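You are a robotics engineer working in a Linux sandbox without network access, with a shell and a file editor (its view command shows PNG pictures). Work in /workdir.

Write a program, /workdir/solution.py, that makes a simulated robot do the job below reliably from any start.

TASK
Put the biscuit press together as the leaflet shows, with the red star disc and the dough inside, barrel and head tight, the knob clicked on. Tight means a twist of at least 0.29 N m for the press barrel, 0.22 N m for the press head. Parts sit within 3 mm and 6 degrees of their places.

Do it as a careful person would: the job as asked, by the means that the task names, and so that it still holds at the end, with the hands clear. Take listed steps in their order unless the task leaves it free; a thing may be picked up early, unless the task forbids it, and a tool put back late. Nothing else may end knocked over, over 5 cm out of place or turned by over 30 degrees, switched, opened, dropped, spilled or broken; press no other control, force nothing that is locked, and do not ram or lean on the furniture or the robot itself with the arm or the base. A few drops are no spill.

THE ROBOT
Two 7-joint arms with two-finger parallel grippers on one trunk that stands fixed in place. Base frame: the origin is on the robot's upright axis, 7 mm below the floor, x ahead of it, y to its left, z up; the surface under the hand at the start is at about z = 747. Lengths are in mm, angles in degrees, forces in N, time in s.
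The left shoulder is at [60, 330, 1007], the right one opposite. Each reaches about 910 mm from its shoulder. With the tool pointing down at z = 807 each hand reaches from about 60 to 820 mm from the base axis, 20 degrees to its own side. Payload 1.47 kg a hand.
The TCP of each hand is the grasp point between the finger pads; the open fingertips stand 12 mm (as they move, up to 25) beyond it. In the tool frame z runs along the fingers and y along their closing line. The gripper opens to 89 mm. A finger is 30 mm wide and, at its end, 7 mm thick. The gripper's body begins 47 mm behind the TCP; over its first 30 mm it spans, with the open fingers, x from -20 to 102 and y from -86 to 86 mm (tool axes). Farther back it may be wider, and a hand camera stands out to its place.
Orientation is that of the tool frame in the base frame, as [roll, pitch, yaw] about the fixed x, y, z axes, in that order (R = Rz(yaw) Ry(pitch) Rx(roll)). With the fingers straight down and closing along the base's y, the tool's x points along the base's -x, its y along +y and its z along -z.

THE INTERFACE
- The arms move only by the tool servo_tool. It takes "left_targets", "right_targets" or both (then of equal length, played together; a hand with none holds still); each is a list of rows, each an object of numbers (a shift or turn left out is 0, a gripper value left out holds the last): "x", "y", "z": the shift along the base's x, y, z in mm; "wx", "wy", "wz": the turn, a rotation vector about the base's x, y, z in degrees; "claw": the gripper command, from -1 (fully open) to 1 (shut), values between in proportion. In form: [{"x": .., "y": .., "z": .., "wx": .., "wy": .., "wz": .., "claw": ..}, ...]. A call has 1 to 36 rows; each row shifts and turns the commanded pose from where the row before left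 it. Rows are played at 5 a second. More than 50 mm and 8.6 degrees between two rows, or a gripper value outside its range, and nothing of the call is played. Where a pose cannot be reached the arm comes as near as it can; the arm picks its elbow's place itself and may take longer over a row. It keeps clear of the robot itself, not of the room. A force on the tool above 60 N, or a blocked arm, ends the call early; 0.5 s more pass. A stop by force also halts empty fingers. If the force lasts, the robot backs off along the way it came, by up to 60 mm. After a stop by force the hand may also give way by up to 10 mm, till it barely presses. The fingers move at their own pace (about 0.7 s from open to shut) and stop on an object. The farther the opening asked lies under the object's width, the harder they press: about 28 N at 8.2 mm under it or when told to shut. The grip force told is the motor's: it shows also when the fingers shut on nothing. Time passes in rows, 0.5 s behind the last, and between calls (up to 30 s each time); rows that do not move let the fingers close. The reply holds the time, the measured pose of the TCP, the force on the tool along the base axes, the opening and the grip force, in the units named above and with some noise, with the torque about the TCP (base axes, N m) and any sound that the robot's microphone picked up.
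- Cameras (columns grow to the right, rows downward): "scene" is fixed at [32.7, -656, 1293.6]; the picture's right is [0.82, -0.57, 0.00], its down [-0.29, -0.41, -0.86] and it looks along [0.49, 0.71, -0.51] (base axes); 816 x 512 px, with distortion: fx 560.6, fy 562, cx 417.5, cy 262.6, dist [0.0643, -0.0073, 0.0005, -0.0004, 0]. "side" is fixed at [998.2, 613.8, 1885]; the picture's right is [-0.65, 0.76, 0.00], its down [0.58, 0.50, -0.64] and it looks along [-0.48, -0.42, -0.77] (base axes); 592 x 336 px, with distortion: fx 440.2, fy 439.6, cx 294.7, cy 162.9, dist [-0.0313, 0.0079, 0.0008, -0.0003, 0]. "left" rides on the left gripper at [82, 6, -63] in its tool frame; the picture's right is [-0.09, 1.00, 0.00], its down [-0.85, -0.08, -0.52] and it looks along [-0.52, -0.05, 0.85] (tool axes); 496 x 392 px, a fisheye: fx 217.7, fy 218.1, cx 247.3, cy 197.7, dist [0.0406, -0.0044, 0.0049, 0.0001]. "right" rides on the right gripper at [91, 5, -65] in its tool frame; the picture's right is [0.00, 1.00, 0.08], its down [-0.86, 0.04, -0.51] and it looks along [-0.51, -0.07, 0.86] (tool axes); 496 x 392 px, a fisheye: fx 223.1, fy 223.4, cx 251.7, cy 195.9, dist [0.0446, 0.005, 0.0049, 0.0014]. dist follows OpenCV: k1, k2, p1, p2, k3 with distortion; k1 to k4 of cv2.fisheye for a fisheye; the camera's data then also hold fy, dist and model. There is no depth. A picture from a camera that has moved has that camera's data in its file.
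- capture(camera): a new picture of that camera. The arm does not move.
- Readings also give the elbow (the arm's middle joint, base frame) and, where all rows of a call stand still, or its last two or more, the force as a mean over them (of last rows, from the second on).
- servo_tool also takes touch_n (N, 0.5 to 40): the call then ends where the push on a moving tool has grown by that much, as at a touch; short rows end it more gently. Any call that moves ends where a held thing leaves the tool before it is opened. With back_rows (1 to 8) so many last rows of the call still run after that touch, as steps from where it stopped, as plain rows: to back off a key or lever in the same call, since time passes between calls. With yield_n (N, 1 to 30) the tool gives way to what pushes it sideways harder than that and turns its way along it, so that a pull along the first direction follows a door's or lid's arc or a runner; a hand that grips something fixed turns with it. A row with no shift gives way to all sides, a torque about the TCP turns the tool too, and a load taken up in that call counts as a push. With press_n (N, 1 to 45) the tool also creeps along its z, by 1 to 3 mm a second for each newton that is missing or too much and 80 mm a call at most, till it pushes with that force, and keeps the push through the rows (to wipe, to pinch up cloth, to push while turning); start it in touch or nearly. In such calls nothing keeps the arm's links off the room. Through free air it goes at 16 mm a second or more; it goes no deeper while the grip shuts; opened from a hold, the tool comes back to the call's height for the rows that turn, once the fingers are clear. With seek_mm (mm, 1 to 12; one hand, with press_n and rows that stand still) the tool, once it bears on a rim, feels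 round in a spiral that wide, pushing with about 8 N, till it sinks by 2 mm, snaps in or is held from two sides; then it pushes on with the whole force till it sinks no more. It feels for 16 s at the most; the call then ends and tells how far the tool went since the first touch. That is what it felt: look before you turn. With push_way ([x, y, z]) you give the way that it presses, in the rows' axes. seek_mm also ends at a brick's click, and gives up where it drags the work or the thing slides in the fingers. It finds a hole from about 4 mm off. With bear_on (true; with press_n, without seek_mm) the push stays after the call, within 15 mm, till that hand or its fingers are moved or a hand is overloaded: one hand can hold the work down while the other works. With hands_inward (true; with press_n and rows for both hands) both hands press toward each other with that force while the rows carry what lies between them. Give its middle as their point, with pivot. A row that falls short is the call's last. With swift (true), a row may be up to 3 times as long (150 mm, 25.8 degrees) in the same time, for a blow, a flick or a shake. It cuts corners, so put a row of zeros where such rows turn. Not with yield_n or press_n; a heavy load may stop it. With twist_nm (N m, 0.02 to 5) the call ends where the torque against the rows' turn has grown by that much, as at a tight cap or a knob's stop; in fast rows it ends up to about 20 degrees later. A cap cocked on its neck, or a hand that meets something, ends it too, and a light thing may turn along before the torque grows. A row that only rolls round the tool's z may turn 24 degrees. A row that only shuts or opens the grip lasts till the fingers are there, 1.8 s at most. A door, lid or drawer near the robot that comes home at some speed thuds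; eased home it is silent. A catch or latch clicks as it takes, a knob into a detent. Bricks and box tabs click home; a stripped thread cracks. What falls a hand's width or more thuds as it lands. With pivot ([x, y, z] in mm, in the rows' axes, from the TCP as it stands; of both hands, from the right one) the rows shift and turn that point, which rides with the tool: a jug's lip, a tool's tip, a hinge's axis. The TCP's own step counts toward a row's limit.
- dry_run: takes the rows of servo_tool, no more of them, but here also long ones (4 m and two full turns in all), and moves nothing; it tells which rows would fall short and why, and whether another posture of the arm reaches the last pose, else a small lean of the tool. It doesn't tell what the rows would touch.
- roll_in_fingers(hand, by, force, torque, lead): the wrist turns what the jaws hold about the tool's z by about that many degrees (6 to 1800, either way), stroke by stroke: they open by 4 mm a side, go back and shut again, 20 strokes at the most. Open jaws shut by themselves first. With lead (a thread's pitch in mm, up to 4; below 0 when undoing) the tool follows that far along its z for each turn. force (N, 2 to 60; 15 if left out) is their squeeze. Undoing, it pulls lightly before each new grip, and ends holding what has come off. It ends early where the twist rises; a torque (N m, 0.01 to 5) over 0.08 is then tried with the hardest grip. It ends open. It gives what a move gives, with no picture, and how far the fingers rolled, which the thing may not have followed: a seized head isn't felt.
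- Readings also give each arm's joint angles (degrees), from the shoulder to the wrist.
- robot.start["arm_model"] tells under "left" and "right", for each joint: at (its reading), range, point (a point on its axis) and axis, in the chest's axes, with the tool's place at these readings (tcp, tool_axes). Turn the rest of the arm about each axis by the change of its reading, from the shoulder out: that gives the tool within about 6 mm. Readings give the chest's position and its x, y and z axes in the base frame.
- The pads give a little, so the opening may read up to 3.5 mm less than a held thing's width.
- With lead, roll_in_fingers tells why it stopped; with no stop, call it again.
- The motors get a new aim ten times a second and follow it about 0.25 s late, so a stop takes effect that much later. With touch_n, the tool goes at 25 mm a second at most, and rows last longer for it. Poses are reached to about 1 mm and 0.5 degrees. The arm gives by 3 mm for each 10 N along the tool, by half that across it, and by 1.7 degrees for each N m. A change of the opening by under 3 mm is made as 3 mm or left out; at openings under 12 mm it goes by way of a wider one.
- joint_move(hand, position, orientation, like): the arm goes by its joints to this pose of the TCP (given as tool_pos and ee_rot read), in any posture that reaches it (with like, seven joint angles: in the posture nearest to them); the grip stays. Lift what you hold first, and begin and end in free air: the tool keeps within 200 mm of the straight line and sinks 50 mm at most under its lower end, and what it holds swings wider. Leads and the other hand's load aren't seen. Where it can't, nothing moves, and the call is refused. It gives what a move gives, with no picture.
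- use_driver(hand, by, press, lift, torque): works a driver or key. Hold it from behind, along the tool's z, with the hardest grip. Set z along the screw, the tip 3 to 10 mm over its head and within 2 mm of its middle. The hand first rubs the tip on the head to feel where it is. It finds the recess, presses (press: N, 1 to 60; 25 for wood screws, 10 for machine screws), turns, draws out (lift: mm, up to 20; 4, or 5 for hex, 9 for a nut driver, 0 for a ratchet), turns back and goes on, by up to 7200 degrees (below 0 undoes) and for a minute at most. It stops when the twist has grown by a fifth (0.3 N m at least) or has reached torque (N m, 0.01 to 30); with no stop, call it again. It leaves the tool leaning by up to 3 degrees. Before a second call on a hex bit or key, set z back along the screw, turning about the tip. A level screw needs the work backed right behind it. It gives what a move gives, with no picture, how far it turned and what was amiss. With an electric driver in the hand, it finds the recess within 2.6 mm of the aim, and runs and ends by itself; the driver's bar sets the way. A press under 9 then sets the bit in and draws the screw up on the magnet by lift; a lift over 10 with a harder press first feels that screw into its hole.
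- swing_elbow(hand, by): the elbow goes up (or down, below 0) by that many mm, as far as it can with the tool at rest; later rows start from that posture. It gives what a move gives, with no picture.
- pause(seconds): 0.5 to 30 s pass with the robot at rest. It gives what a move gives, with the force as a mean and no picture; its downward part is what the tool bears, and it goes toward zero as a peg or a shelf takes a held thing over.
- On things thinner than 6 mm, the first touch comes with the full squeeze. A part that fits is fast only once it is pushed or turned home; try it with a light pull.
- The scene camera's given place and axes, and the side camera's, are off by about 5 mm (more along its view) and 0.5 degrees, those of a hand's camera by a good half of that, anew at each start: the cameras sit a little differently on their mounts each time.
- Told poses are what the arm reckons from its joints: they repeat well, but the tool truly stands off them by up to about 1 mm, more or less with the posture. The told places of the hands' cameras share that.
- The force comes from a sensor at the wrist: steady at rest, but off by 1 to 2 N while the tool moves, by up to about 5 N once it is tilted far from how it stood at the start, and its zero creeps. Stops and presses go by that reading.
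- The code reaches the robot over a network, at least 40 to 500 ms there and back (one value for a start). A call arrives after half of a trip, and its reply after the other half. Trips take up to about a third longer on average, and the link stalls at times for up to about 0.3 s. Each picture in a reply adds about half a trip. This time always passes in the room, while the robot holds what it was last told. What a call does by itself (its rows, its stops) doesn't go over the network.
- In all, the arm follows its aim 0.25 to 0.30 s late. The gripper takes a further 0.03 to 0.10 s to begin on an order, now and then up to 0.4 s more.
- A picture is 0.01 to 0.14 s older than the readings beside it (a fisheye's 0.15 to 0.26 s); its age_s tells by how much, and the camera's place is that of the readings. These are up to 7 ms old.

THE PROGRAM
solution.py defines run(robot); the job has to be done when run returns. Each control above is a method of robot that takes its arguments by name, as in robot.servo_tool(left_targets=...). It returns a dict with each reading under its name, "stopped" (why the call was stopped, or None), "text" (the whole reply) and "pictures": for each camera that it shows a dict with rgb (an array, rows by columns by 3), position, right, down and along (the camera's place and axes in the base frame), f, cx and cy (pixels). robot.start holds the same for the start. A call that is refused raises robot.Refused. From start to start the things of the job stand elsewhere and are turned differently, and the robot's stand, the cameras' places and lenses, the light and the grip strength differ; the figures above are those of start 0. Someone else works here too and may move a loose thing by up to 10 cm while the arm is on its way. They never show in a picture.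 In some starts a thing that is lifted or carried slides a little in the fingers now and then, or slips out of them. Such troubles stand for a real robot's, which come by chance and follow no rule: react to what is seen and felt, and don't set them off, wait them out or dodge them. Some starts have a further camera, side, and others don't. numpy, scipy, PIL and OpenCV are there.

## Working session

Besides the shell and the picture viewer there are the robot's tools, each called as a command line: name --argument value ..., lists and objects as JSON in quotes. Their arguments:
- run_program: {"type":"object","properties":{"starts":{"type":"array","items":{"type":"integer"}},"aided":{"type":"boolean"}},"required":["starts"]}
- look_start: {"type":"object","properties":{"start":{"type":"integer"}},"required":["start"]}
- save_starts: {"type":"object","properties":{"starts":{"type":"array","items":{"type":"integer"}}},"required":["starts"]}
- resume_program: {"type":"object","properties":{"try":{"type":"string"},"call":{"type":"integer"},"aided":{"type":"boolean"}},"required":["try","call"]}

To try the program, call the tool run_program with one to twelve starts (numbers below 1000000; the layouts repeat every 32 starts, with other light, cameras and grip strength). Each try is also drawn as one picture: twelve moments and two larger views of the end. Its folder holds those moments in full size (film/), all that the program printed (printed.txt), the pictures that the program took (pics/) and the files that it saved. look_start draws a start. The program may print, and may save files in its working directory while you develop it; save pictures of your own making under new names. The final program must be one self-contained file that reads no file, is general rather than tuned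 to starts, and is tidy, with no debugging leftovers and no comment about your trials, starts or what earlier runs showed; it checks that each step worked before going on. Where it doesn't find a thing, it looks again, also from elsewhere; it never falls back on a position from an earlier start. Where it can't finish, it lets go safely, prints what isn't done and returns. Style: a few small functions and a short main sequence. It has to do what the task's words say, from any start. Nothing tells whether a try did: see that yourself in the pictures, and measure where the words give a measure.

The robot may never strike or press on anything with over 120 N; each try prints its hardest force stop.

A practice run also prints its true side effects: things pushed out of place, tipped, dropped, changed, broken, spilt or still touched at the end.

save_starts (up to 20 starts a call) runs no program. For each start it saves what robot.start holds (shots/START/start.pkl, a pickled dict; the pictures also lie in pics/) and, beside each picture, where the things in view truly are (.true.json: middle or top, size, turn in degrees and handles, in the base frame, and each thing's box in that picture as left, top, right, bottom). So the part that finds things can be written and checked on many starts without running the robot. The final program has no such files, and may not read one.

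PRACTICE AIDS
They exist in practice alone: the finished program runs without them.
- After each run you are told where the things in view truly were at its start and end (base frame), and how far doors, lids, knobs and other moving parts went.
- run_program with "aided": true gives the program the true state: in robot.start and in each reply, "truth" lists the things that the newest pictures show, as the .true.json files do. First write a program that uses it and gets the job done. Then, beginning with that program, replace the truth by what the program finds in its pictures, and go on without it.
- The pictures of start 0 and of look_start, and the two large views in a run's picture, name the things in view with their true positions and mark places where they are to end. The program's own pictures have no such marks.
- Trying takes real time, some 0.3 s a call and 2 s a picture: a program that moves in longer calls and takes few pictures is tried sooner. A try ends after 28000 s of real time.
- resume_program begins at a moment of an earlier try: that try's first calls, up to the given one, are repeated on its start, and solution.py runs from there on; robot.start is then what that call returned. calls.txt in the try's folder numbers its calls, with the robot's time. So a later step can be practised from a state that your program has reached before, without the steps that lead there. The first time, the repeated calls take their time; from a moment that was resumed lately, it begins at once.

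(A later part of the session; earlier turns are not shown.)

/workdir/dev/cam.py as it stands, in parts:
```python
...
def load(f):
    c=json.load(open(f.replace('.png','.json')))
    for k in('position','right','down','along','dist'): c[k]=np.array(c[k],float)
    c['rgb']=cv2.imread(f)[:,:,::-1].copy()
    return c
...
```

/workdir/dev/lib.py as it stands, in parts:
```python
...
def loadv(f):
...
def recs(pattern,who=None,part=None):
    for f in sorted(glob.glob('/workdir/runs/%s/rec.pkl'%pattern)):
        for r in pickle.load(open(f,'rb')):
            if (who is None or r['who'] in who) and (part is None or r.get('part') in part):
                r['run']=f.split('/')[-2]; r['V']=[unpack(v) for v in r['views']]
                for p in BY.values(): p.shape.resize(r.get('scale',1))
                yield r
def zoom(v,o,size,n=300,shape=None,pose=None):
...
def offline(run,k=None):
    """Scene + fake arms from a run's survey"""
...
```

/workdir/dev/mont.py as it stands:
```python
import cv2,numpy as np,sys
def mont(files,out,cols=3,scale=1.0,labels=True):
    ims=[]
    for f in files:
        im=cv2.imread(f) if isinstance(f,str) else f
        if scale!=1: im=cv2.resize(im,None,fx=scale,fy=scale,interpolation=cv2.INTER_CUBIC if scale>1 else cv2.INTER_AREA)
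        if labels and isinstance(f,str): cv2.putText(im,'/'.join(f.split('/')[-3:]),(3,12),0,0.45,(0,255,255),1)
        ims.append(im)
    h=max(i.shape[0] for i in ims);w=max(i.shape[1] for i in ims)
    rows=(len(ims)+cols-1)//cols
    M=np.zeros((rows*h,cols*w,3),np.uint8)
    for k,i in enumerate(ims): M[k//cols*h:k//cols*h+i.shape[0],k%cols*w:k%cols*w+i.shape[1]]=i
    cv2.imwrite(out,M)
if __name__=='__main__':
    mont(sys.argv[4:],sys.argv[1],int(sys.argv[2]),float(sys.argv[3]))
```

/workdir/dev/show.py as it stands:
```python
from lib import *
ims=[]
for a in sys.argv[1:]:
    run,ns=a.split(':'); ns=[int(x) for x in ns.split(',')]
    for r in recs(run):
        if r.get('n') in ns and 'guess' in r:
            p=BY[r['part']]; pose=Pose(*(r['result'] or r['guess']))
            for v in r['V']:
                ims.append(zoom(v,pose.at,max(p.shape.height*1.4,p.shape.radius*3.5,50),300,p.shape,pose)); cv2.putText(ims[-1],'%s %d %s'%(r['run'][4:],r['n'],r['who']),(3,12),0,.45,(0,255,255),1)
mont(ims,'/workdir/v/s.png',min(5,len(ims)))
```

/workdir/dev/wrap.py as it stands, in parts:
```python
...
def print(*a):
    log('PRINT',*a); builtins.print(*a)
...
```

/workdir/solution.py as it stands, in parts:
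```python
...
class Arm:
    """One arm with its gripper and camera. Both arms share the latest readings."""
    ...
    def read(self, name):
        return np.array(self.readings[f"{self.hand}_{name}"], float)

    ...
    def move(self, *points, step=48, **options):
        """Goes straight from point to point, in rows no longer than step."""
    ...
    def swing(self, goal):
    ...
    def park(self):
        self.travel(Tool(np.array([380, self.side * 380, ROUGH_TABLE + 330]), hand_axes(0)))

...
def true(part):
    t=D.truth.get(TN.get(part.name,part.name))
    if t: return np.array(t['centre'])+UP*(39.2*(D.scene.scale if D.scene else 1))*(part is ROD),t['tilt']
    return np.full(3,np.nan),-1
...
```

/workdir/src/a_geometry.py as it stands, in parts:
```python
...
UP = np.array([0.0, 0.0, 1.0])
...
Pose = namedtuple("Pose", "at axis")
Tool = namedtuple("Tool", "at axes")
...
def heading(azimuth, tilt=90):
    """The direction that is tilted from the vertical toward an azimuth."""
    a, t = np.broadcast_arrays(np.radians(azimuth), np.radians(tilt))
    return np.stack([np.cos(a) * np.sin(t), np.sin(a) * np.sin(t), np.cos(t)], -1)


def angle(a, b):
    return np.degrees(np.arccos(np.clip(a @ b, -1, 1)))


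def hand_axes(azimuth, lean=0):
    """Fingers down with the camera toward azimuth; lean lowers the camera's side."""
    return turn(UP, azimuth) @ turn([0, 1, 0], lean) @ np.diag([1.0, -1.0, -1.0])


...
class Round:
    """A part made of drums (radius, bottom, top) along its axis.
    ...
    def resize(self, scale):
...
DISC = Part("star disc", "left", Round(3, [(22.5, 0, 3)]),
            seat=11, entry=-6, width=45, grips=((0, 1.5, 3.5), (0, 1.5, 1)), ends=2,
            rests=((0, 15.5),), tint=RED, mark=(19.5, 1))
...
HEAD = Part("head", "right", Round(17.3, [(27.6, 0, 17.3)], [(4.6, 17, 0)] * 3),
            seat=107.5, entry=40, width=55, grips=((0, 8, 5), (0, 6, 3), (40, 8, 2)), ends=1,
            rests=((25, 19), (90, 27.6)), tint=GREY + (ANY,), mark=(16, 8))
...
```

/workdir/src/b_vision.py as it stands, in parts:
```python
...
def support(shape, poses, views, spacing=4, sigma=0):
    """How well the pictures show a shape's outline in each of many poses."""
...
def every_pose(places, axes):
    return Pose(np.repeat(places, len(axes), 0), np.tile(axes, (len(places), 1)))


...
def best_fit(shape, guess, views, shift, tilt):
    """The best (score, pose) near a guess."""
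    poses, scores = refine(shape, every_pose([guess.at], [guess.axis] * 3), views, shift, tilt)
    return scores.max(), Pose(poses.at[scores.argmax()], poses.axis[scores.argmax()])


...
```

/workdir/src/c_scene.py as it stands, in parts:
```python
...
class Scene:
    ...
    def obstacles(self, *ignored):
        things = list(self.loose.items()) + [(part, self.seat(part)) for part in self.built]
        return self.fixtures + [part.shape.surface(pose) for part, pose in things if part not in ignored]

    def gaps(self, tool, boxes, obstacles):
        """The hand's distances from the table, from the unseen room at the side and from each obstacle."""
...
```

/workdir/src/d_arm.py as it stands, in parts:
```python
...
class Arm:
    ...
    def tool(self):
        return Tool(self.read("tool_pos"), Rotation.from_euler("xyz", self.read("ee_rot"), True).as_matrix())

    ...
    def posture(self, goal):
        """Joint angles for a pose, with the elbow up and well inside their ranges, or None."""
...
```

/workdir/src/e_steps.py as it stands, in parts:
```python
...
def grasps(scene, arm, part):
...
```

```bash
cd /workdir/dev; cat > t10.py <<'E'
from lib import *
S,A,T,V=offline('031_start36',36)
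from lib import *
print(S.loose[DISC],T['star disc'],S.boards,S.spares)
a=A['left']; ob=S.obstacles(DISC); print(a.model['range'].T)
for o in sorted(grasps(S,a,DISC),key=lambda o:o.cost)[:24:3]:
    g=S.gaps(o.tool,np.concatenate(list(map(hand_boxes,o.openings))),ob)
    print('%.1f'%o.cost,o.tool.at,o.tool.axes[:,0],o.tool.axes[:,2],np.sort(g)[:2],g.argmin(),a.posture(o.tool))
E
OMP_NUM_THREADS=1 python3 t10.py; sed -n '1,16p' ../runs/031_start36/log.txt | cut -c1-170; grep -n "^ 3[3-9][0-9]\|^ 40" ../runs/031_start32/log.txt | cut -c1-170; python3 show.py 031_start32:346,353,390,397,398,412 031_start48:681
```

```text
Pose(at=array([318.2, 373.6, 777.3]), axis=array([-0., -0.,  1.])) {'name': 'star disc', 'centre': [318.0, 374.0, 776.0], 'size': [45.0, 45.0, 3.0], 'yaw': 64.0, 'tilt': 0, 'foot_top_z': [774.0, 777.0]} [Pose(at=array([404.6, 376.1, 760.8]), axis=array([-0.,  1.,  0.])), Pose(at=array([ 469.8, -216.7,  760.8]), axis=array([-0.,  1.,  0.]))] [array([320.8, 315.7, 777.3]), array([315.6, 431.6, 777.3])]
[[-175. -116. -175.   -3. -175.  -95. -175.]
 [ 175.  118.  175.  181.  175.  178.  175.]]
-0.3 [317.6 373.4 797.3] [0.9 0.4 0. ] [ 0.  0. -1.] [-1.9 -1.9] 5 None
-0.1 [317.6 373.4 797.3] [0.3 0.9 0. ] [ 0.  0. -1.] [11.7 12.7] 2 None
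0.1 [317.6 373.4 797.3] [-0.2  1.   0. ] [ 0.  0. -1.] [11.6 17.7] 2 None
0.3 [317.6 373.4 797.3] [-0.7  0.7 -0. ] [ 0.  0. -1.] [6.  7.6] 7 None
0.4 [317.6 373.4 797.3] [-1.  -0.2 -0. ] [ 0.  0. -1.] [-2.7 -1.9] 5 None
0.5 [317.6 373.4 797.3] [ 0.9 -0.3  0. ] [ 0.  0. -1.] [-2.2 -1.7] 5 None
0.7 [317.6 373.4 797.3] [ 0.8 -0.6  0. ] [ 0.  0. -1.] [-0.8 -0.7] 6 None
0.8 [317.6 373.4 797.3] [0.6 0.8 0. ] [ 0.  0. -1.] [6.7 9.5] 7 None
  54  74 scene table 745.9 scale 1.00 {'left': array([ 1.6,  4.8, -4.2, -0. , -0.1, -0.2]), 'right': array([ 0.8,  1.9, -3.1,  0.1, -0.4, -0.1])} true table [746.0, 774.0
  54  74     star disc [318.3 373.7 777.6] [ 0.3 -0.3  1.6] tilt 2/0
  54  74     knob [ 482.5 -160.5  774.1] [ 0.5  0.5 -1.9] tilt 1/0
  54  74     sealing ring [406.2 326.  776. ] [0.2 0.  2. ] tilt 2/0
  54  74     dough [572.  278.4 773.7] [0.  0.4 0.7] tilt 0/0
  54  74     foot ring [462.4 168.9 758.7] [-0.6  0.9 -0.3] tilt 1/0
  54  74     head [ 593.2 -277.8  766.7] [271.2  -1.8   2.7] tilt 89/22
  54  74     collar [547.  -66.3 753.8] [-0.   0.7 -0.2] tilt 1/0
  54  74     plunger [ 544.9 -179.2  813.5] [-0.1 -0.2  0.5] tilt 0/0
  54  74     barrel [361.5 509.5 777.1] [ 0.5 -0.5  1.1] tilt 100/99
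  54  74   choose is_workable cost 2.3 [432.2  13.2 781.4] x [-0.2  0.7 -0.7] z [ 0.2 -0.7 -0.7] [72] gaps [ 8.6 30.  30. ]
  54  74   choose plan_grasp cost 0.0 [462.6 169.  775.1] x [ 0.6  0.8 -0. ] z [-0. -0. -1.] [71. 55.] gaps [ 6.8 30.  30. ]
  62 113   see pick foot ring s 0.82 oc 0.00 d [ 0.6 -0.7  1.1] err [-0.   0.3  0.8] tilt 0/0
  62 113   choose plan_grasp cost -0.3 [463.  168.3 776.2] x [0.3 1.  0. ] z [ 0.  0. -1.] [71. 55.] gaps [ 8.3 30.  30. ]
  69 123   see pick foot ring s 0.78 oc 0.00 d [0.8 2.1 2.8] err [0.7 2.4 3.6] tilt 0/0
  70 127   feel False  short [-0.2  0.3  0.1]
98: 337 516   press is_seated 2 0.46 d [-0.2  0.3] err [0.  1.4]
99: 337 516   see is_seated barrel s 0.71 oc 0.51 d [-0.3  1.2 -0. ] err [-0.3  2.6 -0.4] tilt 2/0
100: 337 516 PRINT The barrel took a twist of 0.46 N m.
101: 340 522   choose plan_grasp cost 14.8 [317.6 345.9 781.8] x [-0.6 -0.6  0.5] z [-0.5 -0.1 -0.8] [50.6 34.6] gaps [-0.4 21.9 27.3]
102: 348 533   see pick dough s 0.94 oc 0.00 d [-0.8 -0.2  0. ] err [0.7 0.7 0.6] tilt 91/90
103: 348 533   choose plan_grasp cost 15.4 [316.9 345.7 781.5] x [-0.6 -0.6  0.5] z [-0.5 -0.1 -0.8] [50.6 34.6] gaps [-0.6 22.2 26.6]
104: 354 540   see pick dough s 0.96 oc 0.00 d [ 0.1 -0.3  1.8] err [0.8 0.4 2.4] tilt 91/90
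105: 355 544   feel False  short [ 0.4  0.1 -0.1]
106: 356 546   grip True 34.6 30.4 19.9
107: 357 547      servo left [319.1, 345.7, 796.8] F [0.2, -0.1, 0.4] row 2 (left hand): the held thing left the tool 
108: 357 547 PRINT the dough: it slipped from the fingers
109: 366 562   press is_seated 2 0.43 d [-0.  -2.7] err [ 0.  -1.3]
110: 366 562   colour dough oc 0.41 [  62.   16. -151.] err [ 129.  -337.3   23.6] 90
111: 382 581   SEARCH dough 4 0.86 [297.4 336.4 764.3] [1.4 0.4 0.3] tilt 90/90
112: 382 581 PRINT put the dough in: it was not in its place
113: 382 581   choose plan_grasp cost 15.5 [316.4 345.6 781.4] x [-0.6 -0.6  0.5] z [-0.5 -0.1 -0.8] [50.6 34.6] gaps [-0.7 22.6 27.1]
114: 390 594   see pick dough s 0.86 oc 0.00 d [-0.8  0.5 -1. ] err [ 0.6  0.9 -0.7] tilt 91/90
115: 390 594   choose plan_grasp cost 19.2 [315.6 346.3 780.2] x [-0.6 -0.6  0.5] z [-0.5 -0.1 -0.8] [50.6 34.6] gaps [-1.9 21.9 25.7]
116: 396 600   see pick dough s 0.78 oc 0.00 d [-0.2  0.1 -0.4] err [ 0.4  1.  -1.1] tilt 90/90
117: 397 605   feel False  short [0.2 0.8 0.4]
118: 399 607   grip True 34.6 28.8 3.8
119: 400 608   choose hover cost 0.0 [430.2  16.  913.2] x [ 0.1  0.5 -0.9] z [-0.2 -0.8 -0.5] [41.8] gaps [30. 30. 30.]
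120: 408 623   press hover 2 0.70 d [1.4 1.5] err [1.4 0.2]
```

View /workdir/v/s.png

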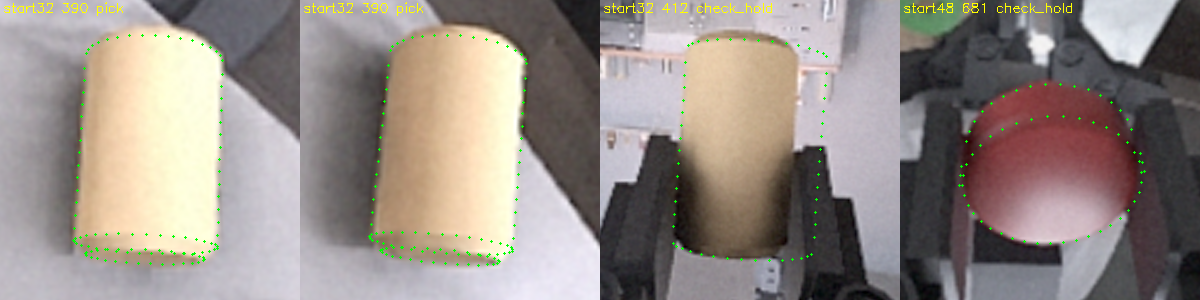

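```bash
cd /workdir/dev; cat > t10.py <<'E'
from lib import *
S,A,T,V=offline('031_start36',36)
from lib import *
a=A['left']; print(a.model['point'],a.model['axis'],a.model['at'])
goal=Tool(np.array([317.6,373.4,797.3]),hand_axes(75))
f=a.forward
def g(j):
    r=f(j); print(j,r[0].at-goal.at); return r
a.forward=g; a.posture(goal)
p=S.loose[HEAD]; print(p,support(HEAD.shape,every_pose([p.at],[p.axis]),V,2))
best=max((best_fit(HEAD.shape,Pose(np.array(T['press head']['centre']),heading(az,22)),V,2,5) for az in range(0,360,60)),key=lambda x:x[0]); print(best)
R=[v for v in V if v.hand=='right']
mont([zoom(v,p.at,110,240,HEAD.shape,p) for v in R]+[zoom(v,best[1].at,110,240,HEAD.shape,best[1]) for v in R],'/workdir/v/s.png',8)
E
OMP_NUM_THREADS=1 python3 t10.py | awk 'NR<22 || NR>52'
```

```text
[[ 60.  330.    0. ]
 [ 60.  330.    0. ]
 [ 18.5 551.9 186.8]
 [ 57.  533.3 217.4]
 [316.5 331.3 340.5]
 [316.5 331.3 340.5]
 [370.4 277.7 243.5]] [[ 0.   0.  -1. ]
 [ 1.   0.2  0. ]
 [ 0.1 -0.8 -0.6]
 [ 0.7  0.5 -0.5]
 [-0.7  0.7 -0.2]
 [ 0.7  0.7 -0. ]
 [ 0.   0.   1. ]] [  79.4  -50.4  -40.9  121.2  -30.7   99.6 -135.2]
[-9.6 10.   0.  80.   0.  70.  65.4] [334.8  56.5 360.9]
[ -9.6  -2.6  -0.  105.   -0.   61.1  65.4] [268.2  45.3 292.3]
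[ -9.6 -14.5  -0.  130.   -0.   52.8  65.4] [180.7  30.5 202.7]
[ -9.6 -24.5  -0.  155.   -0.   44.   65.4] [73.9 12.5 96.2]
[ -9.6 -25.9  -0.  169.   -0.   33.9  65.4] [14.4  2.4 26.7]
[ -9.6 -21.5  -0.  169.   -0.   30.9  65.4] [12.2  2.1  9.8]
[ -9.6 -21.   -0.  169.   -0.   30.6  65.4] [11.7  2.   8. ]
[ -9.6 -21.   -0.  169.   -0.   30.6  65.4] [11.7  2.   7.9]
[ -9.6 -21.   -0.  169.   -0.   30.6  65.4] [11.6  2.   7.9]
Pose(at=array([ 592.9, -217.9,  777.4]), axis=array([ 1.,  0., -0.])) [0.6]
(np.float64(0.861422765480574), Pose(at=array([ 321.9, -275.3,  763.9]), axis=array([-0.4, -0. ,  0.9])))
```

View /workdir/v/s.png

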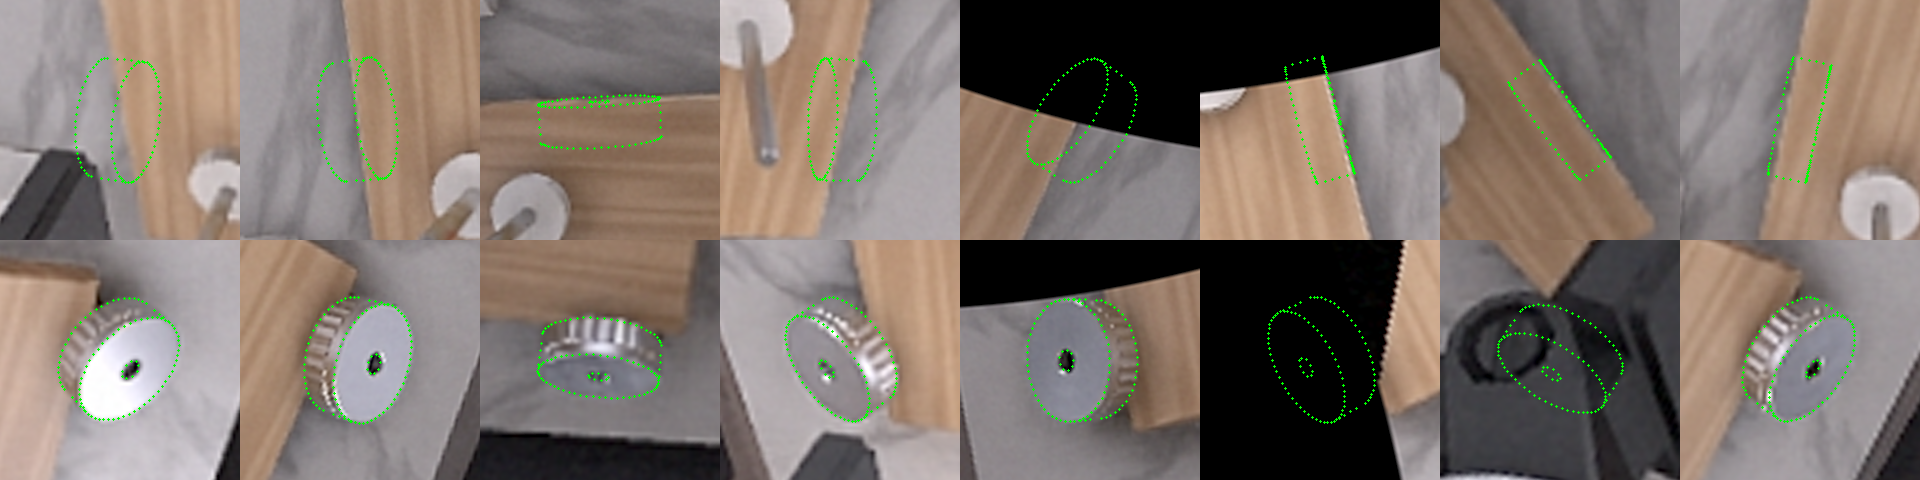

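```bash
cd /workdir
python3 - <<'E'
import json,glob,numpy as np
out=[]
for d in glob.glob('/workdir/shots/*'):
    T={}
    for f in glob.glob(d+'/pics/*.true.json'):
        j=json.load(open(f)); j=j if isinstance(j,list) else j.get('things',j)
        for t in j: T[t['name']]=t
    for n,t in T.items():
        if 'stand' in n or 'leaf' in n or n in('flower disc','diamond disc'): continue
        c=np.array(t['centre']); side=1 if n in('star disc','sealing ring','dough log','press barrel') or (n=='press foot ring' and c[1]>0) else -1
        out.append((round(np.hypot(c[0]-60,c[1]-330*side)),d.split('/')[-1],n,t['centre'][:2],t['tilt']))
out.sort()
for o in out[:16]+out[-14:]: print(*o)
E
cat > dev/e14.py <<'E'

def run(robot):
    rd=dict(robot.start); a=Arm(robot,'left',rd); Arm(robot,'right',rd).park()
    for az,lean,z in ((75,0,900),(0,0,900),(-60,0,900),(0,-35,900),(180,-35,900),(75,-35,900)):
        a.swing(Tool(np.array([400,340,1030.]),hand_axes(az if az!=180 else 150,lean)))
        out=[]
        for x in (330,300,270,240,210):
            r=robot.dry_run(left_targets=[dict(x=x-400,z=-140),dict(z=-115)])
            out.append('%d %s'%(x,r['text'][:230].replace('\n',' ')))
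        a.move(np.array([270,340,z*1.]))
        open('log.txt','a').write('%s\n'%'\n'.join([str((az,lean,a.tool.at,a.read('joint angles')))]+out))
E
cat src/*.py dev/e14.py > solution.py
```

```text
209 14 plunger knob [268.0, -354.0] 0
215 17 press head [272.0, -367.0] 19
224 2 star disc [284.0, 335.0] 0
233 0 dough log [293.0, 334.0] 90
237 21 star disc [283.0, 249.0] 0
237 32 dough log [297.0, 336.0] 90
249 31 stop collar [302.0, -271.0] 0
253 7 plunger [293.0, -232.0] 0
256 31 star disc [280.0, 460.0] 0
258 6 stop collar [276.0, -188.0] 0
260 14 star disc [315.0, 280.0] 0
262 21 press head [318.0, -374.0] 0
262 36 star disc [318.0, 374.0] 0
262 4 star disc [318.0, 374.0] 0
264 11 star disc [315.0, 400.0] 0
264 4 press head [318.0, -276.0] 19
664 13 press foot ring [655.0, 36.0] 0
666 3 press barrel [719.0, 429.0] 90
666 35 press barrel [719.0, 429.0] 90
684 16 press barrel [735.0, 222.0] 79
684 24 dough log [715.0, 134.0] 0
695 3 press foot ring [677.0, 10.0] 0
695 35 press foot ring [677.0, 10.0] 0
695 8 press barrel [746.0, 218.0] 90
710 22 press foot ring [691.0, 5.0] 0
711 10 plunger knob [771.0, -334.0] 0
725 10 plunger [770.0, -184.0] 0
747 35 plunger [792.0, -180.0] 99
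749 19 press barrel [799.0, 208.0] 90
751 3 plunger [797.0, -187.0] 99
```

run_program --starts '[48]' --aided true

```text
start 48: the program crashed; ended at 31 s after 30 calls; force stops 0; side effects: none; picture: runs/032_start48/film.png
truly, at the start (base frame, mm): press foot ring middle [661.0, -105.0, 760.0], turned 41.0 degrees; star disc middle [511.0, 109.0, 778.0], turned -70.0 degrees; sealing ring middle [606.0, 98.0, 776.0], turned 116.0 degrees; dough log middle [676.0, 322.0, 773.0], turned -48.0 degrees; plunger middle [414.0, -403.0, 814.0], turned 84.0 degrees; stop collar middle [522.0, -302.0, 755.0], turned 90.0 degrees; press barrel middle [734.0, 221.0, 779.0], turned 68.0 degrees; press head middle [679.0, -357.0, 766.0], turned -165.0 degrees; plunger knob middle [523.0, -416.0, 776.0], turned 4.0 degrees; plunger stand middle [542.0, -424.0, 759.0], turned -102.0 degrees; diamond disc middle [535.0, 58.0, 778.0], turned -67.0 degrees; flower disc middle [492.0, 161.0, 778.0], turned -67.0 degrees; disc stand middle [592.0, 142.0, 762.0], turned -67.0 degrees
truly, at the end (base frame, mm): press foot ring middle [661.0, -105.0, 760.0], turned 41.0 degrees; star disc middle [511.0, 109.0, 778.0], turned -70.0 degrees; sealing ring middle [606.0, 98.0, 776.0], turned 116.0 degrees; dough log middle [676.0, 322.0, 773.0], turned -48.0 degrees; plunger middle [414.0, -403.0, 814.0], turned 84.0 degrees; stop collar middle [522.0, -302.0, 755.0], turned 90.0 degrees; press barrel middle [734.0, 221.0, 779.0], turned 68.0 degrees; press head middle [679.0, -357.0, 766.0], turned -165.0 degrees; plunger knob middle [523.0, -416.0, 776.0], turned 4.0 degrees; flower disc middle [492.0, 161.0, 778.0], turned -67.0 degrees; plunger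 stand middle [542.0, -424.0, 759.0], turned -102.0 degrees; disc stand middle [592.0, 142.0, 762.0], turned -67.0 degrees; diamond disc middle [535.0, 58.0, 778.0], turned -67.0 degrees
Traceback (most recent call last):
  File "solution.py", line 1288, in run
    a.move(np.array([270,340,z*1.]))
    ~~~~~~^^^^^^^^^^^^^^^^^^^^^^^^^^
  File "solution.py", line 720, in move
    raise Setback("the hand met something on its way")
<run_path>.Setback: the hand met something on its way
```

```bash
cd /workdir; cut -c1-200 $(ls -d runs/* | tail -1)/log.txt
```

```text
(75, 0, array([270.5, 340.2, 899.2]), array([ -3.2, -55. ,   0.3, 169.7,   0.4,  65.1,  71.9]))
330 every row is in reach
300 every row is in reach
270 every row is in reach
240 every row is in reach
210 left hand would fall short: row 2 (row 2: joint 2, 4 at its end (1 is at the shoulder); short by 49.0 mm and 0.0 degrees; no clear posture reaches the last pose from here; it does with the tool tu
(0, 0, array([269.3, 340.1, 899.5]), array([ -2. , -55. ,  -1. , 169.5,  -0.7,  65.6,  -2.3]))
330 every row is in reach
300 every row is in reach
270 every row is in reach
240 every row is in reach
210 left hand would fall short: row 2 (row 2: joint 2, 4 at its end (1 is at the shoulder); short by 49.0 mm and 0.0 degrees; another posture of the arm reaches the last pose)
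(-60, 0, array([269.5, 340.1, 899. ]), array([ -1.2, -55. ,  -1.8, 169.6,  -1.4,  65.5, -61.3]))
330 every row is in reach
300 every row is in reach
270 every row is in reach
240 every row is in reach
210 left hand would fall short: row 2 (row 2: joint 2, 4 at its end (1 is at the shoulder); short by 49.0 mm and 0.0 degrees; another posture of the arm reaches the last pose)
```

```bash
cd /workdir; tail -4 runs/032_start48/calls.txt | cut -c1-500
cat > dev/e14.py <<'E'

def run(robot):
    rd=dict(robot.start); a=Arm(robot,'left',rd); Arm(robot,'right',rd).park()
    def log(*x): open('log.txt','a').write(' '.join(map(str,x))+'\n')
    def ex(): return {k:v for k,v in rd.items() if 'reach' in k or k=='stopped' and v}
    for az,lean in ((75,0),(0,0),(150,35),(75,-35),(0,-35)):
        a.swing(Tool(np.array([400,340,1030.]),hand_axes(az,lean)))
        log('pose',az,lean,a.read('joint angles'))
        for x in (330,290,268,245):
          try:
            a.move(np.array([x,340,920.])); log(x,'hi',a.tool.at,a.read('joint angles'),ex())
            a.move(np.array([x,340,785.]),step=20); log(x,'lo',a.tool.at,a.read('joint angles'),ex())
            a.move(np.array([x,340,920.]))
          except Setback: log(x,'STOP',a.tool.at,a.read('joint angles'),ex()); break
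E
cat src/*.py dev/e14.py > solution.py
```

```text
27 28.0 s dry_run
28 28.3 s dry_run
29 28.6 s dry_run
30 31.3 s servo_tool
```

run_program --starts '[48]' --aided true

```text
start 48: the program ran to its end; ended at 105 s after 56 calls; force stops 0; side effects: none; picture: runs/033_start48/film.png
truly, at the start (base frame, mm): press foot ring middle [661.0, -105.0, 760.0], turned 41.0 degrees; star disc middle [511.0, 109.0, 778.0], turned -70.0 degrees; sealing ring middle [606.0, 98.0, 776.0], turned 116.0 degrees; dough log middle [676.0, 322.0, 773.0], turned -48.0 degrees; plunger middle [414.0, -403.0, 814.0], turned 84.0 degrees; stop collar middle [522.0, -302.0, 755.0], turned 90.0 degrees; press barrel middle [734.0, 221.0, 779.0], turned 68.0 degrees; press head middle [679.0, -357.0, 766.0], turned -165.0 degrees; plunger knob middle [523.0, -416.0, 776.0], turned 4.0 degrees; plunger stand middle [542.0, -424.0, 759.0], turned -102.0 degrees; diamond disc middle [535.0, 58.0, 778.0], turned -67.0 degrees; flower disc middle [492.0, 161.0, 778.0], turned -67.0 degrees; disc stand middle [592.0, 142.0, 762.0], turned -67.0 degrees
truly, at the end (base frame, mm): press foot ring middle [661.0, -105.0, 760.0], turned 41.0 degrees; star disc middle [511.0, 109.0, 778.0], turned -70.0 degrees; sealing ring middle [606.0, 98.0, 776.0], turned 116.0 degrees; dough log middle [676.0, 322.0, 773.0], turned -48.0 degrees; plunger middle [414.0, -403.0, 814.0], turned 84.0 degrees; stop collar middle [522.0, -302.0, 755.0], turned 90.0 degrees; press barrel middle [734.0, 221.0, 779.0], turned 68.0 degrees; press head middle [679.0, -357.0, 766.0], turned -165.0 degrees; plunger knob middle [523.0, -416.0, 776.0], turned 4.0 degrees; flower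 disc middle [492.0, 161.0, 778.0], turned -67.0 degrees; plunger stand middle [542.0, -424.0, 759.0], turned -102.0 degrees; disc stand middle [592.0, 142.0, 762.0], turned -67.0 degrees; diamond disc middle [535.0, 58.0, 778.0], turned -67.0 degrees
```

```bash
cd /workdir; cut -c1-330 $(ls -d runs/* | tail -1)/log.txt | tr -s ' '
```

```text
pose 75 0 [ -2.3 -27.3 0.5 132.4 0.3 74.7 73.2]
330 hi [330.1 339.8 919.6] [ -2.8 -38.8 0.6 158.4 0.6 60.2 72.5] {}
330 lo [330.3 339.7 785.3] [ -3.3 -15.7 1.4 169.1 1.1 26.5 72.2] {}
290 hi [290.4 340.6 919.3] [ -2.9 -50. 0.2 164.2 0.2 65.6 72.2] {}
290 lo [289.2 339.3 785.2] [ -3.1 -26.2 1. 177. 1.1 29. 71.9] {}
268 hi [268.2 339.9 919.9] [-2.90e+00 -5.69e+01 1.00e-01 1.67e+02 1.00e-01 6.98e+01 7.22e+01] {}
268 lo [267.9 340. 785.1] [ -3.3 -32.9 0.7 181. 1. 31.8 71.6] {}
245 hi [245.2 339.1 920.4] [-3.200e+00 -6.470e+01 1.000e-01 1.695e+02 2.000e-01 7.500e+01
 7.190e+01] {}
245 lo [244.6 340.6 785.1] [ 39.6 -73.2 -72. 179.7 -71.9 73.1 114.4] {}
pose 0 0 [-1.600e+00 -2.690e+01 -1.000e-01 1.322e+02 1.000e-01 7.490e+01
 -1.500e+00]
330 hi [329.1 340.1 920.4] [ -1.8 -38.8 -0.5 158.2 -0.2 60.6 -1.8] {}
330 lo [329.8 340. 785.8] [ -1.5 -15.8 -0.8 168.9 0. 26.9 -2. ] {}
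290 hi [290.5 340.6 919.8] [ -1.9 -49.8 -0.6 164. -0.6 65.7 -2.1] {}
290 lo [289.1 339.7 785. ] [ -1.9 -26. -0.7 176.9 -0.9 29.1 -1.9] {}
268 hi [268.6 340. 919.6] [ -1.9 -56.6 -0.7 166.8 -0.7 69.7 -2.1] {}
268 lo [267.3 339.6 785.9] [ -2.1 -33.3 -0.9 181. -1.2 32.2 -2. ] {}
245 hi [245.2 340.1 920.2] [ -2.1 -64.6 -0.8 169.5 -0.9 75. -2.3] {}
245 lo [244.7 339.8 784.7] [ 40.7 -73.7 -72.5 179.5 -72.5 73.9 40. ] {}
pose 150 35 [-1.390e+01 -4.910e+01 -1.000e-01 1.565e+02 3.080e+01 5.030e+01
 1.208e+02]
330 hi [329.9 339.5 919.9] [-16.2 -66.8 -2.4 180.4 32.3 46.2 113.7] {}
330 lo [329. 340. 919.2] [-16.4 -66.9 -2.6 180.5 32.2 46.3 113.6] {'left hand out of reach, approached as far as the arm can': "row 1 (row 1: the arm would meet the robot's body; short by 18.0 mm and 0.0 degrees)"}
290 hi [326.5 340. 919. ] [-17. -68.2 -2.6 180.8 31.9 47.3 113.7] {'left hand out of reach, approached as far as the arm can': "row 1 (row 1: the arm would meet the robot's body; short by 37.0 mm and 0.0 degrees)"}
290 lo [326.6 340.1 919.2] [-16.9 -68.1 -2.6 180.8 31.9 47.3 113.7] {'left hand out of reach, approached as far as the arm can': "row 1 (row 1: the arm would meet the robot's body; short by 20.0 mm and 0.0 degrees)"}
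268 hi [326.6 340. 919.2] [-16.9 -68.1 -2.6 180.8 31.9 47.3 113.7] {'left hand out of reach, approached as far as the arm can': "row 1 (row 1: the arm would meet the robot's body; short by 29.0 mm and 0.0 degrees)"}
268 lo [326.6 340. 919.2] [-16.9 -68.1 -2.6 180.8 31.9 47.3 113.7] {'left hand out of reach, approached as far as the arm can': "row 1 (row 1: the arm would meet the robot's body; short by 18.0 mm and 0.0 degrees)"}
245 hi [326.6 340. 919.2] [-16.9 -68.1 -2.6 180.8 31.9 47.3 113.7] {'left hand out of reach, approached as far as the arm can': "row 1 (row 1: the arm would meet the robot's body; short by 41.0 mm and 0.0 degrees)"}
245 lo [326.6 340. 919.2] [-16.9 -68.1 -2.6 180.8 31.9 47.3 113.7] {'left hand out of reach, approached as far as the arm can': "row 1 (row 1: the arm would meet the robot's body; short by 20.0 mm and 0.0 degrees)"}
pose 75 -35 [ 21.4 -28.4 -0.3 138.5 -36.1 77.2 106.5]
330 hi [329.3 340.4 919.9] [ 23.2 -36.6 1.3 161.3 -37.2 66.8 117.7] {}
330 lo [330.6 339.5 784.8] [ 14.8 -9. 3.6 165.4 -57.2 42.2 143. ] {}
290 hi [291.3 340.5 920.1] [ 25. -46.6 4.6 166.6 -32.5 71.8 116.5] {}
290 lo [289.7 339. 785. ] [ 15.3 -17.2 7.8 172.9 -52.1 42.7 142.4] {}
268 hi [268.3 339.8 919.3] [ 27.5 -52.7 6.3 169.3 -29.5 75.8 116.3] {}
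268 lo [268.8 340.1 786. ] [ 16.1 -22.6 10.5 176.9 -47.3 43.4 140.6] {}
245 hi [245.8 340.2 919.9] [ 30. -59.4 8.6 171.8 -25.9 80.7 115.8] {}
245 lo [244.8 340.2 785.6] [ 28.1 -28.4 1.8 180.7 -46.5 48.3 142.5] {}
pose 0 -35 [ -2.2 -56. 0. 162.9 1.7 38.1 -3. ]
330 STOP [335.5 343.5 928.4] [ 30.9 -96.2 -47.6 181.3 -67.5 65.9 35.3] {'stopped': 'stopped in row 4 (left hand): the arm was blocked (forearm on something outside); the commanded pose is now the measured one'}
```

```bash
cd /workdir/dev; cat > t9.py <<'E'
from lib import *
R=list(recs('031_start48',['is_seated','pick'],['knob']))
ims=[]
for r in R:
    for v in r['V']: ims.append(zoom(v,r['true'],60,320))
for r in list(recs('031_start48',['press']))[-7:]:
    if 'knob' in r['built'] and len(r['V'])==1: ims.append(zoom(r['V'][0],r['true']+UP*(160+r['lift'].get('knob',0)),60,320))
for f in glob.glob('data/52.pkl'):
    V,tz,tr=loadv(f); ims+=[zoom(v,np.array(tr['plunger knob']['centre']),60,320) for v in V if v.hand=='right'][:4]
mont(ims,'/workdir/v/s.png',6)
E
OMP_NUM_THREADS=1 python3 t9.py; ls data
```

```text
ls: cannot access 'data': No such file or directory
```

View /workdir/v/s.png

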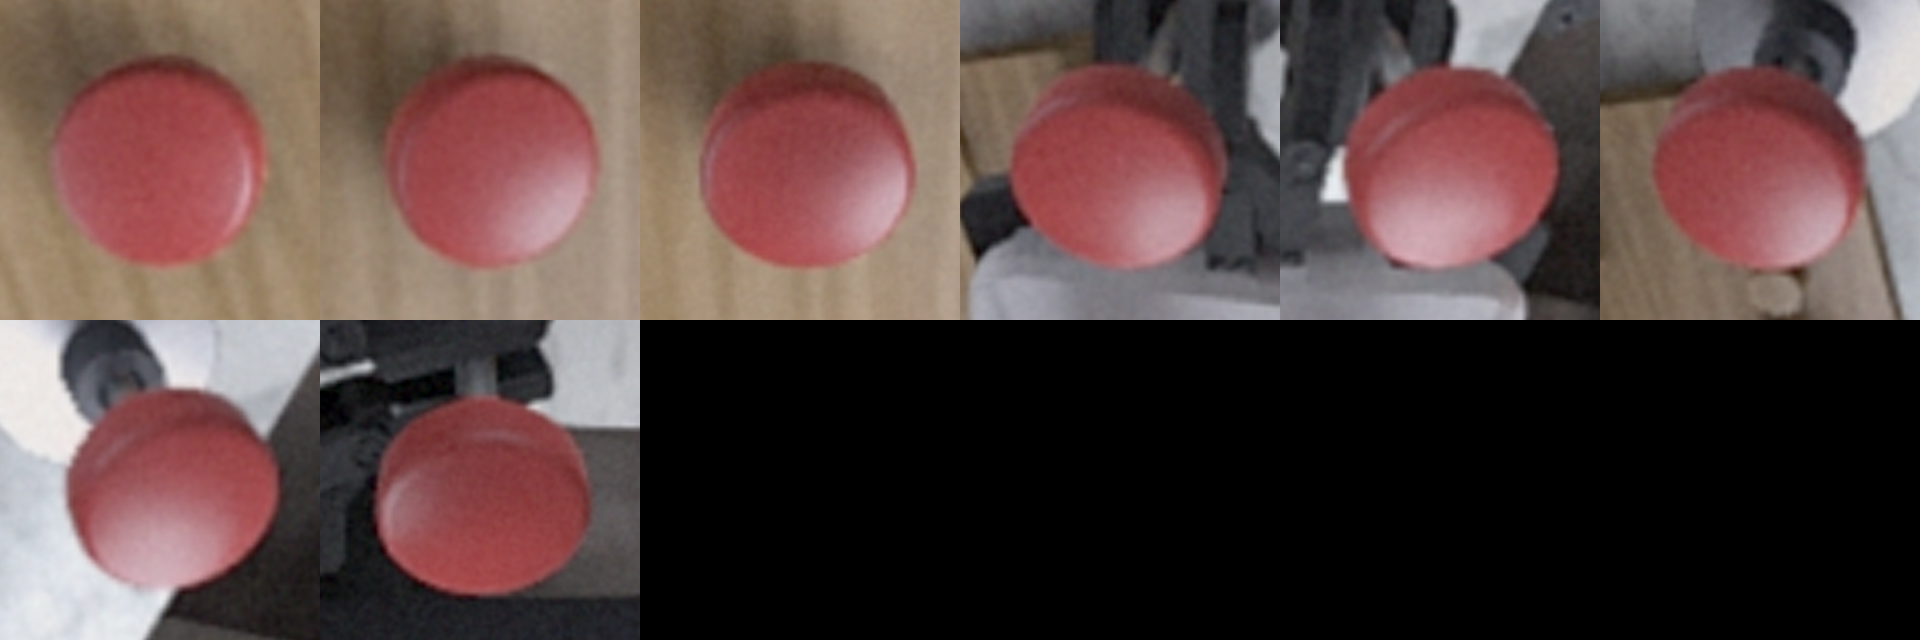

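```bash
cd /workdir/dev; grep "knob" ../runs/031_start48/log.txt | cut -c1-150; cat > t9.py <<'E'
from lib import *
R=[(r['V'],r['true'],r['scale']) for r in recs('031_start48',['is_seated','pick'],['knob'])]
for r in recs('031_*',['survey']):
    t=r['truth']; R.append(([v for v in r['V'] if v.hand=='right'],np.array(t['plunger knob']['centre']),t['press barrel']['size'][2]/101.5))
for rad,z0,z1,rt in product((18.8,19.2),(12,13.5,15),(23.5,25),(0,)):
    sh=Round(28,[(rad,z0,z1)],[(9.7,0,125)]); S=[];E=[];A=[]
    for V,T,sc in R:
        sh.resize(sc); s,p=best_fit(sh,Pose(T,UP),V,1.5,5); S.append(s); E.append(p.at-T); A.append(angle(p.axis,UP))
    print(rad,z0,z1,'%.3f'%np.mean(S),np.mean(E,0),np.std(E,0),np.array(A).round())
E
OMP_NUM_THREADS=1 python3 t9.py
```

```text
  54  86     knob [ 521.3 -416.9  774.2] [-1.7 -0.9 -1.8] tilt 4/0
 663 1130   see pick knob s 0.79 oc 0.00 d [ 0.2 -0.3  0. ] err [-1.5 -1.2 -1.8] tilt 8/0
 669 1139   see pick knob s 0.74 oc 0.00 d [ 0.2 -0.7  1.6] err [-1.4 -1.8 -0.2] tilt 6/0
 681 1160   see check_hold knob s 0.61 oc 0.00 d [-0.3 -1.3  1.8] err [-0.8 -1.4 -0.5] tilt 6/8
 708 1201   see is_seated knob s 0.84 oc 0.00 d [-0.2 -1.3  1.3] err [-0.5 -1.4 -1.4] tilt 5/0
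 745 1262   see is_seated knob s 0.87 oc 0.00 d [-0.3 -0.4  0.2] err [-0.9 -0.9 -1.6] tilt 4/0
18.8 12 23.5 0.837 [-0.7 -0.3  0.3] [0.5 0.7 0.5] [8. 7. 5. 5. 7. 3. 5. 4.]
18.8 12 25 0.823 [-0.7 -0.5 -0.9] [0.6 0.6 0.6] [ 8.  8.  5.  8. 11.  4.  5.  4.]
18.8 13.5 23.5 0.834 [-0.7 -0.4  0.3] [0.6 0.7 0.4] [ 8. 18.  6.  4.  4.  2.  4.  3.]
18.8 13.5 25 0.839 [-0.9 -0.5 -1.1] [0.6 0.7 0.3] [ 8.  8.  5.  6. 11.  2.  5.  4.]
18.8 15 23.5 0.821 [-0.8 -0.5  0.1] [0.7 0.7 0.5] [ 7. 20.  5.  6.  6.  2.  4.  3.]
18.8 15 25 0.824 [-0.7 -0.7 -0.9] [0.6 0.9 0.8] [8. 6. 4. 4. 4. 2. 4. 1.]
19.2 12 23.5 0.818 [-0.7  0.  -0.8] [0.5 0.8 1.2] [11.  7.  6.  8. 14.  2.  1.  4.]
19.2 12 25 0.794 [-0.8 -0.3 -1.7] [0.5 0.8 0.9] [10.  9.  9.  9. 14.  4.  2.  4.]
19.2 13.5 23.5 0.826 [-0.8 -0.5 -0.2] [0.6 0.7 0.5] [ 9.  7.  7.  6. 13.  3.  2.  4.]
19.2 13.5 25 0.816 [-0.7 -0.4 -1.7] [0.6 0.7 0.7] [ 8.  9.  6.  8. 14.  2.  1.  4.]
19.2 15 23.5 0.821 [-0.7 -0.3 -0.6] [0.6 0.6 0.5] [ 8. 14.  6.  5.  5.  3.  1.  2.]
19.2 15 25 0.833 [-0.8 -0.2 -2. ] [0.6 1.  0.7] [ 9. 19.  5.  6. 14.  3.  1.  1.]
```

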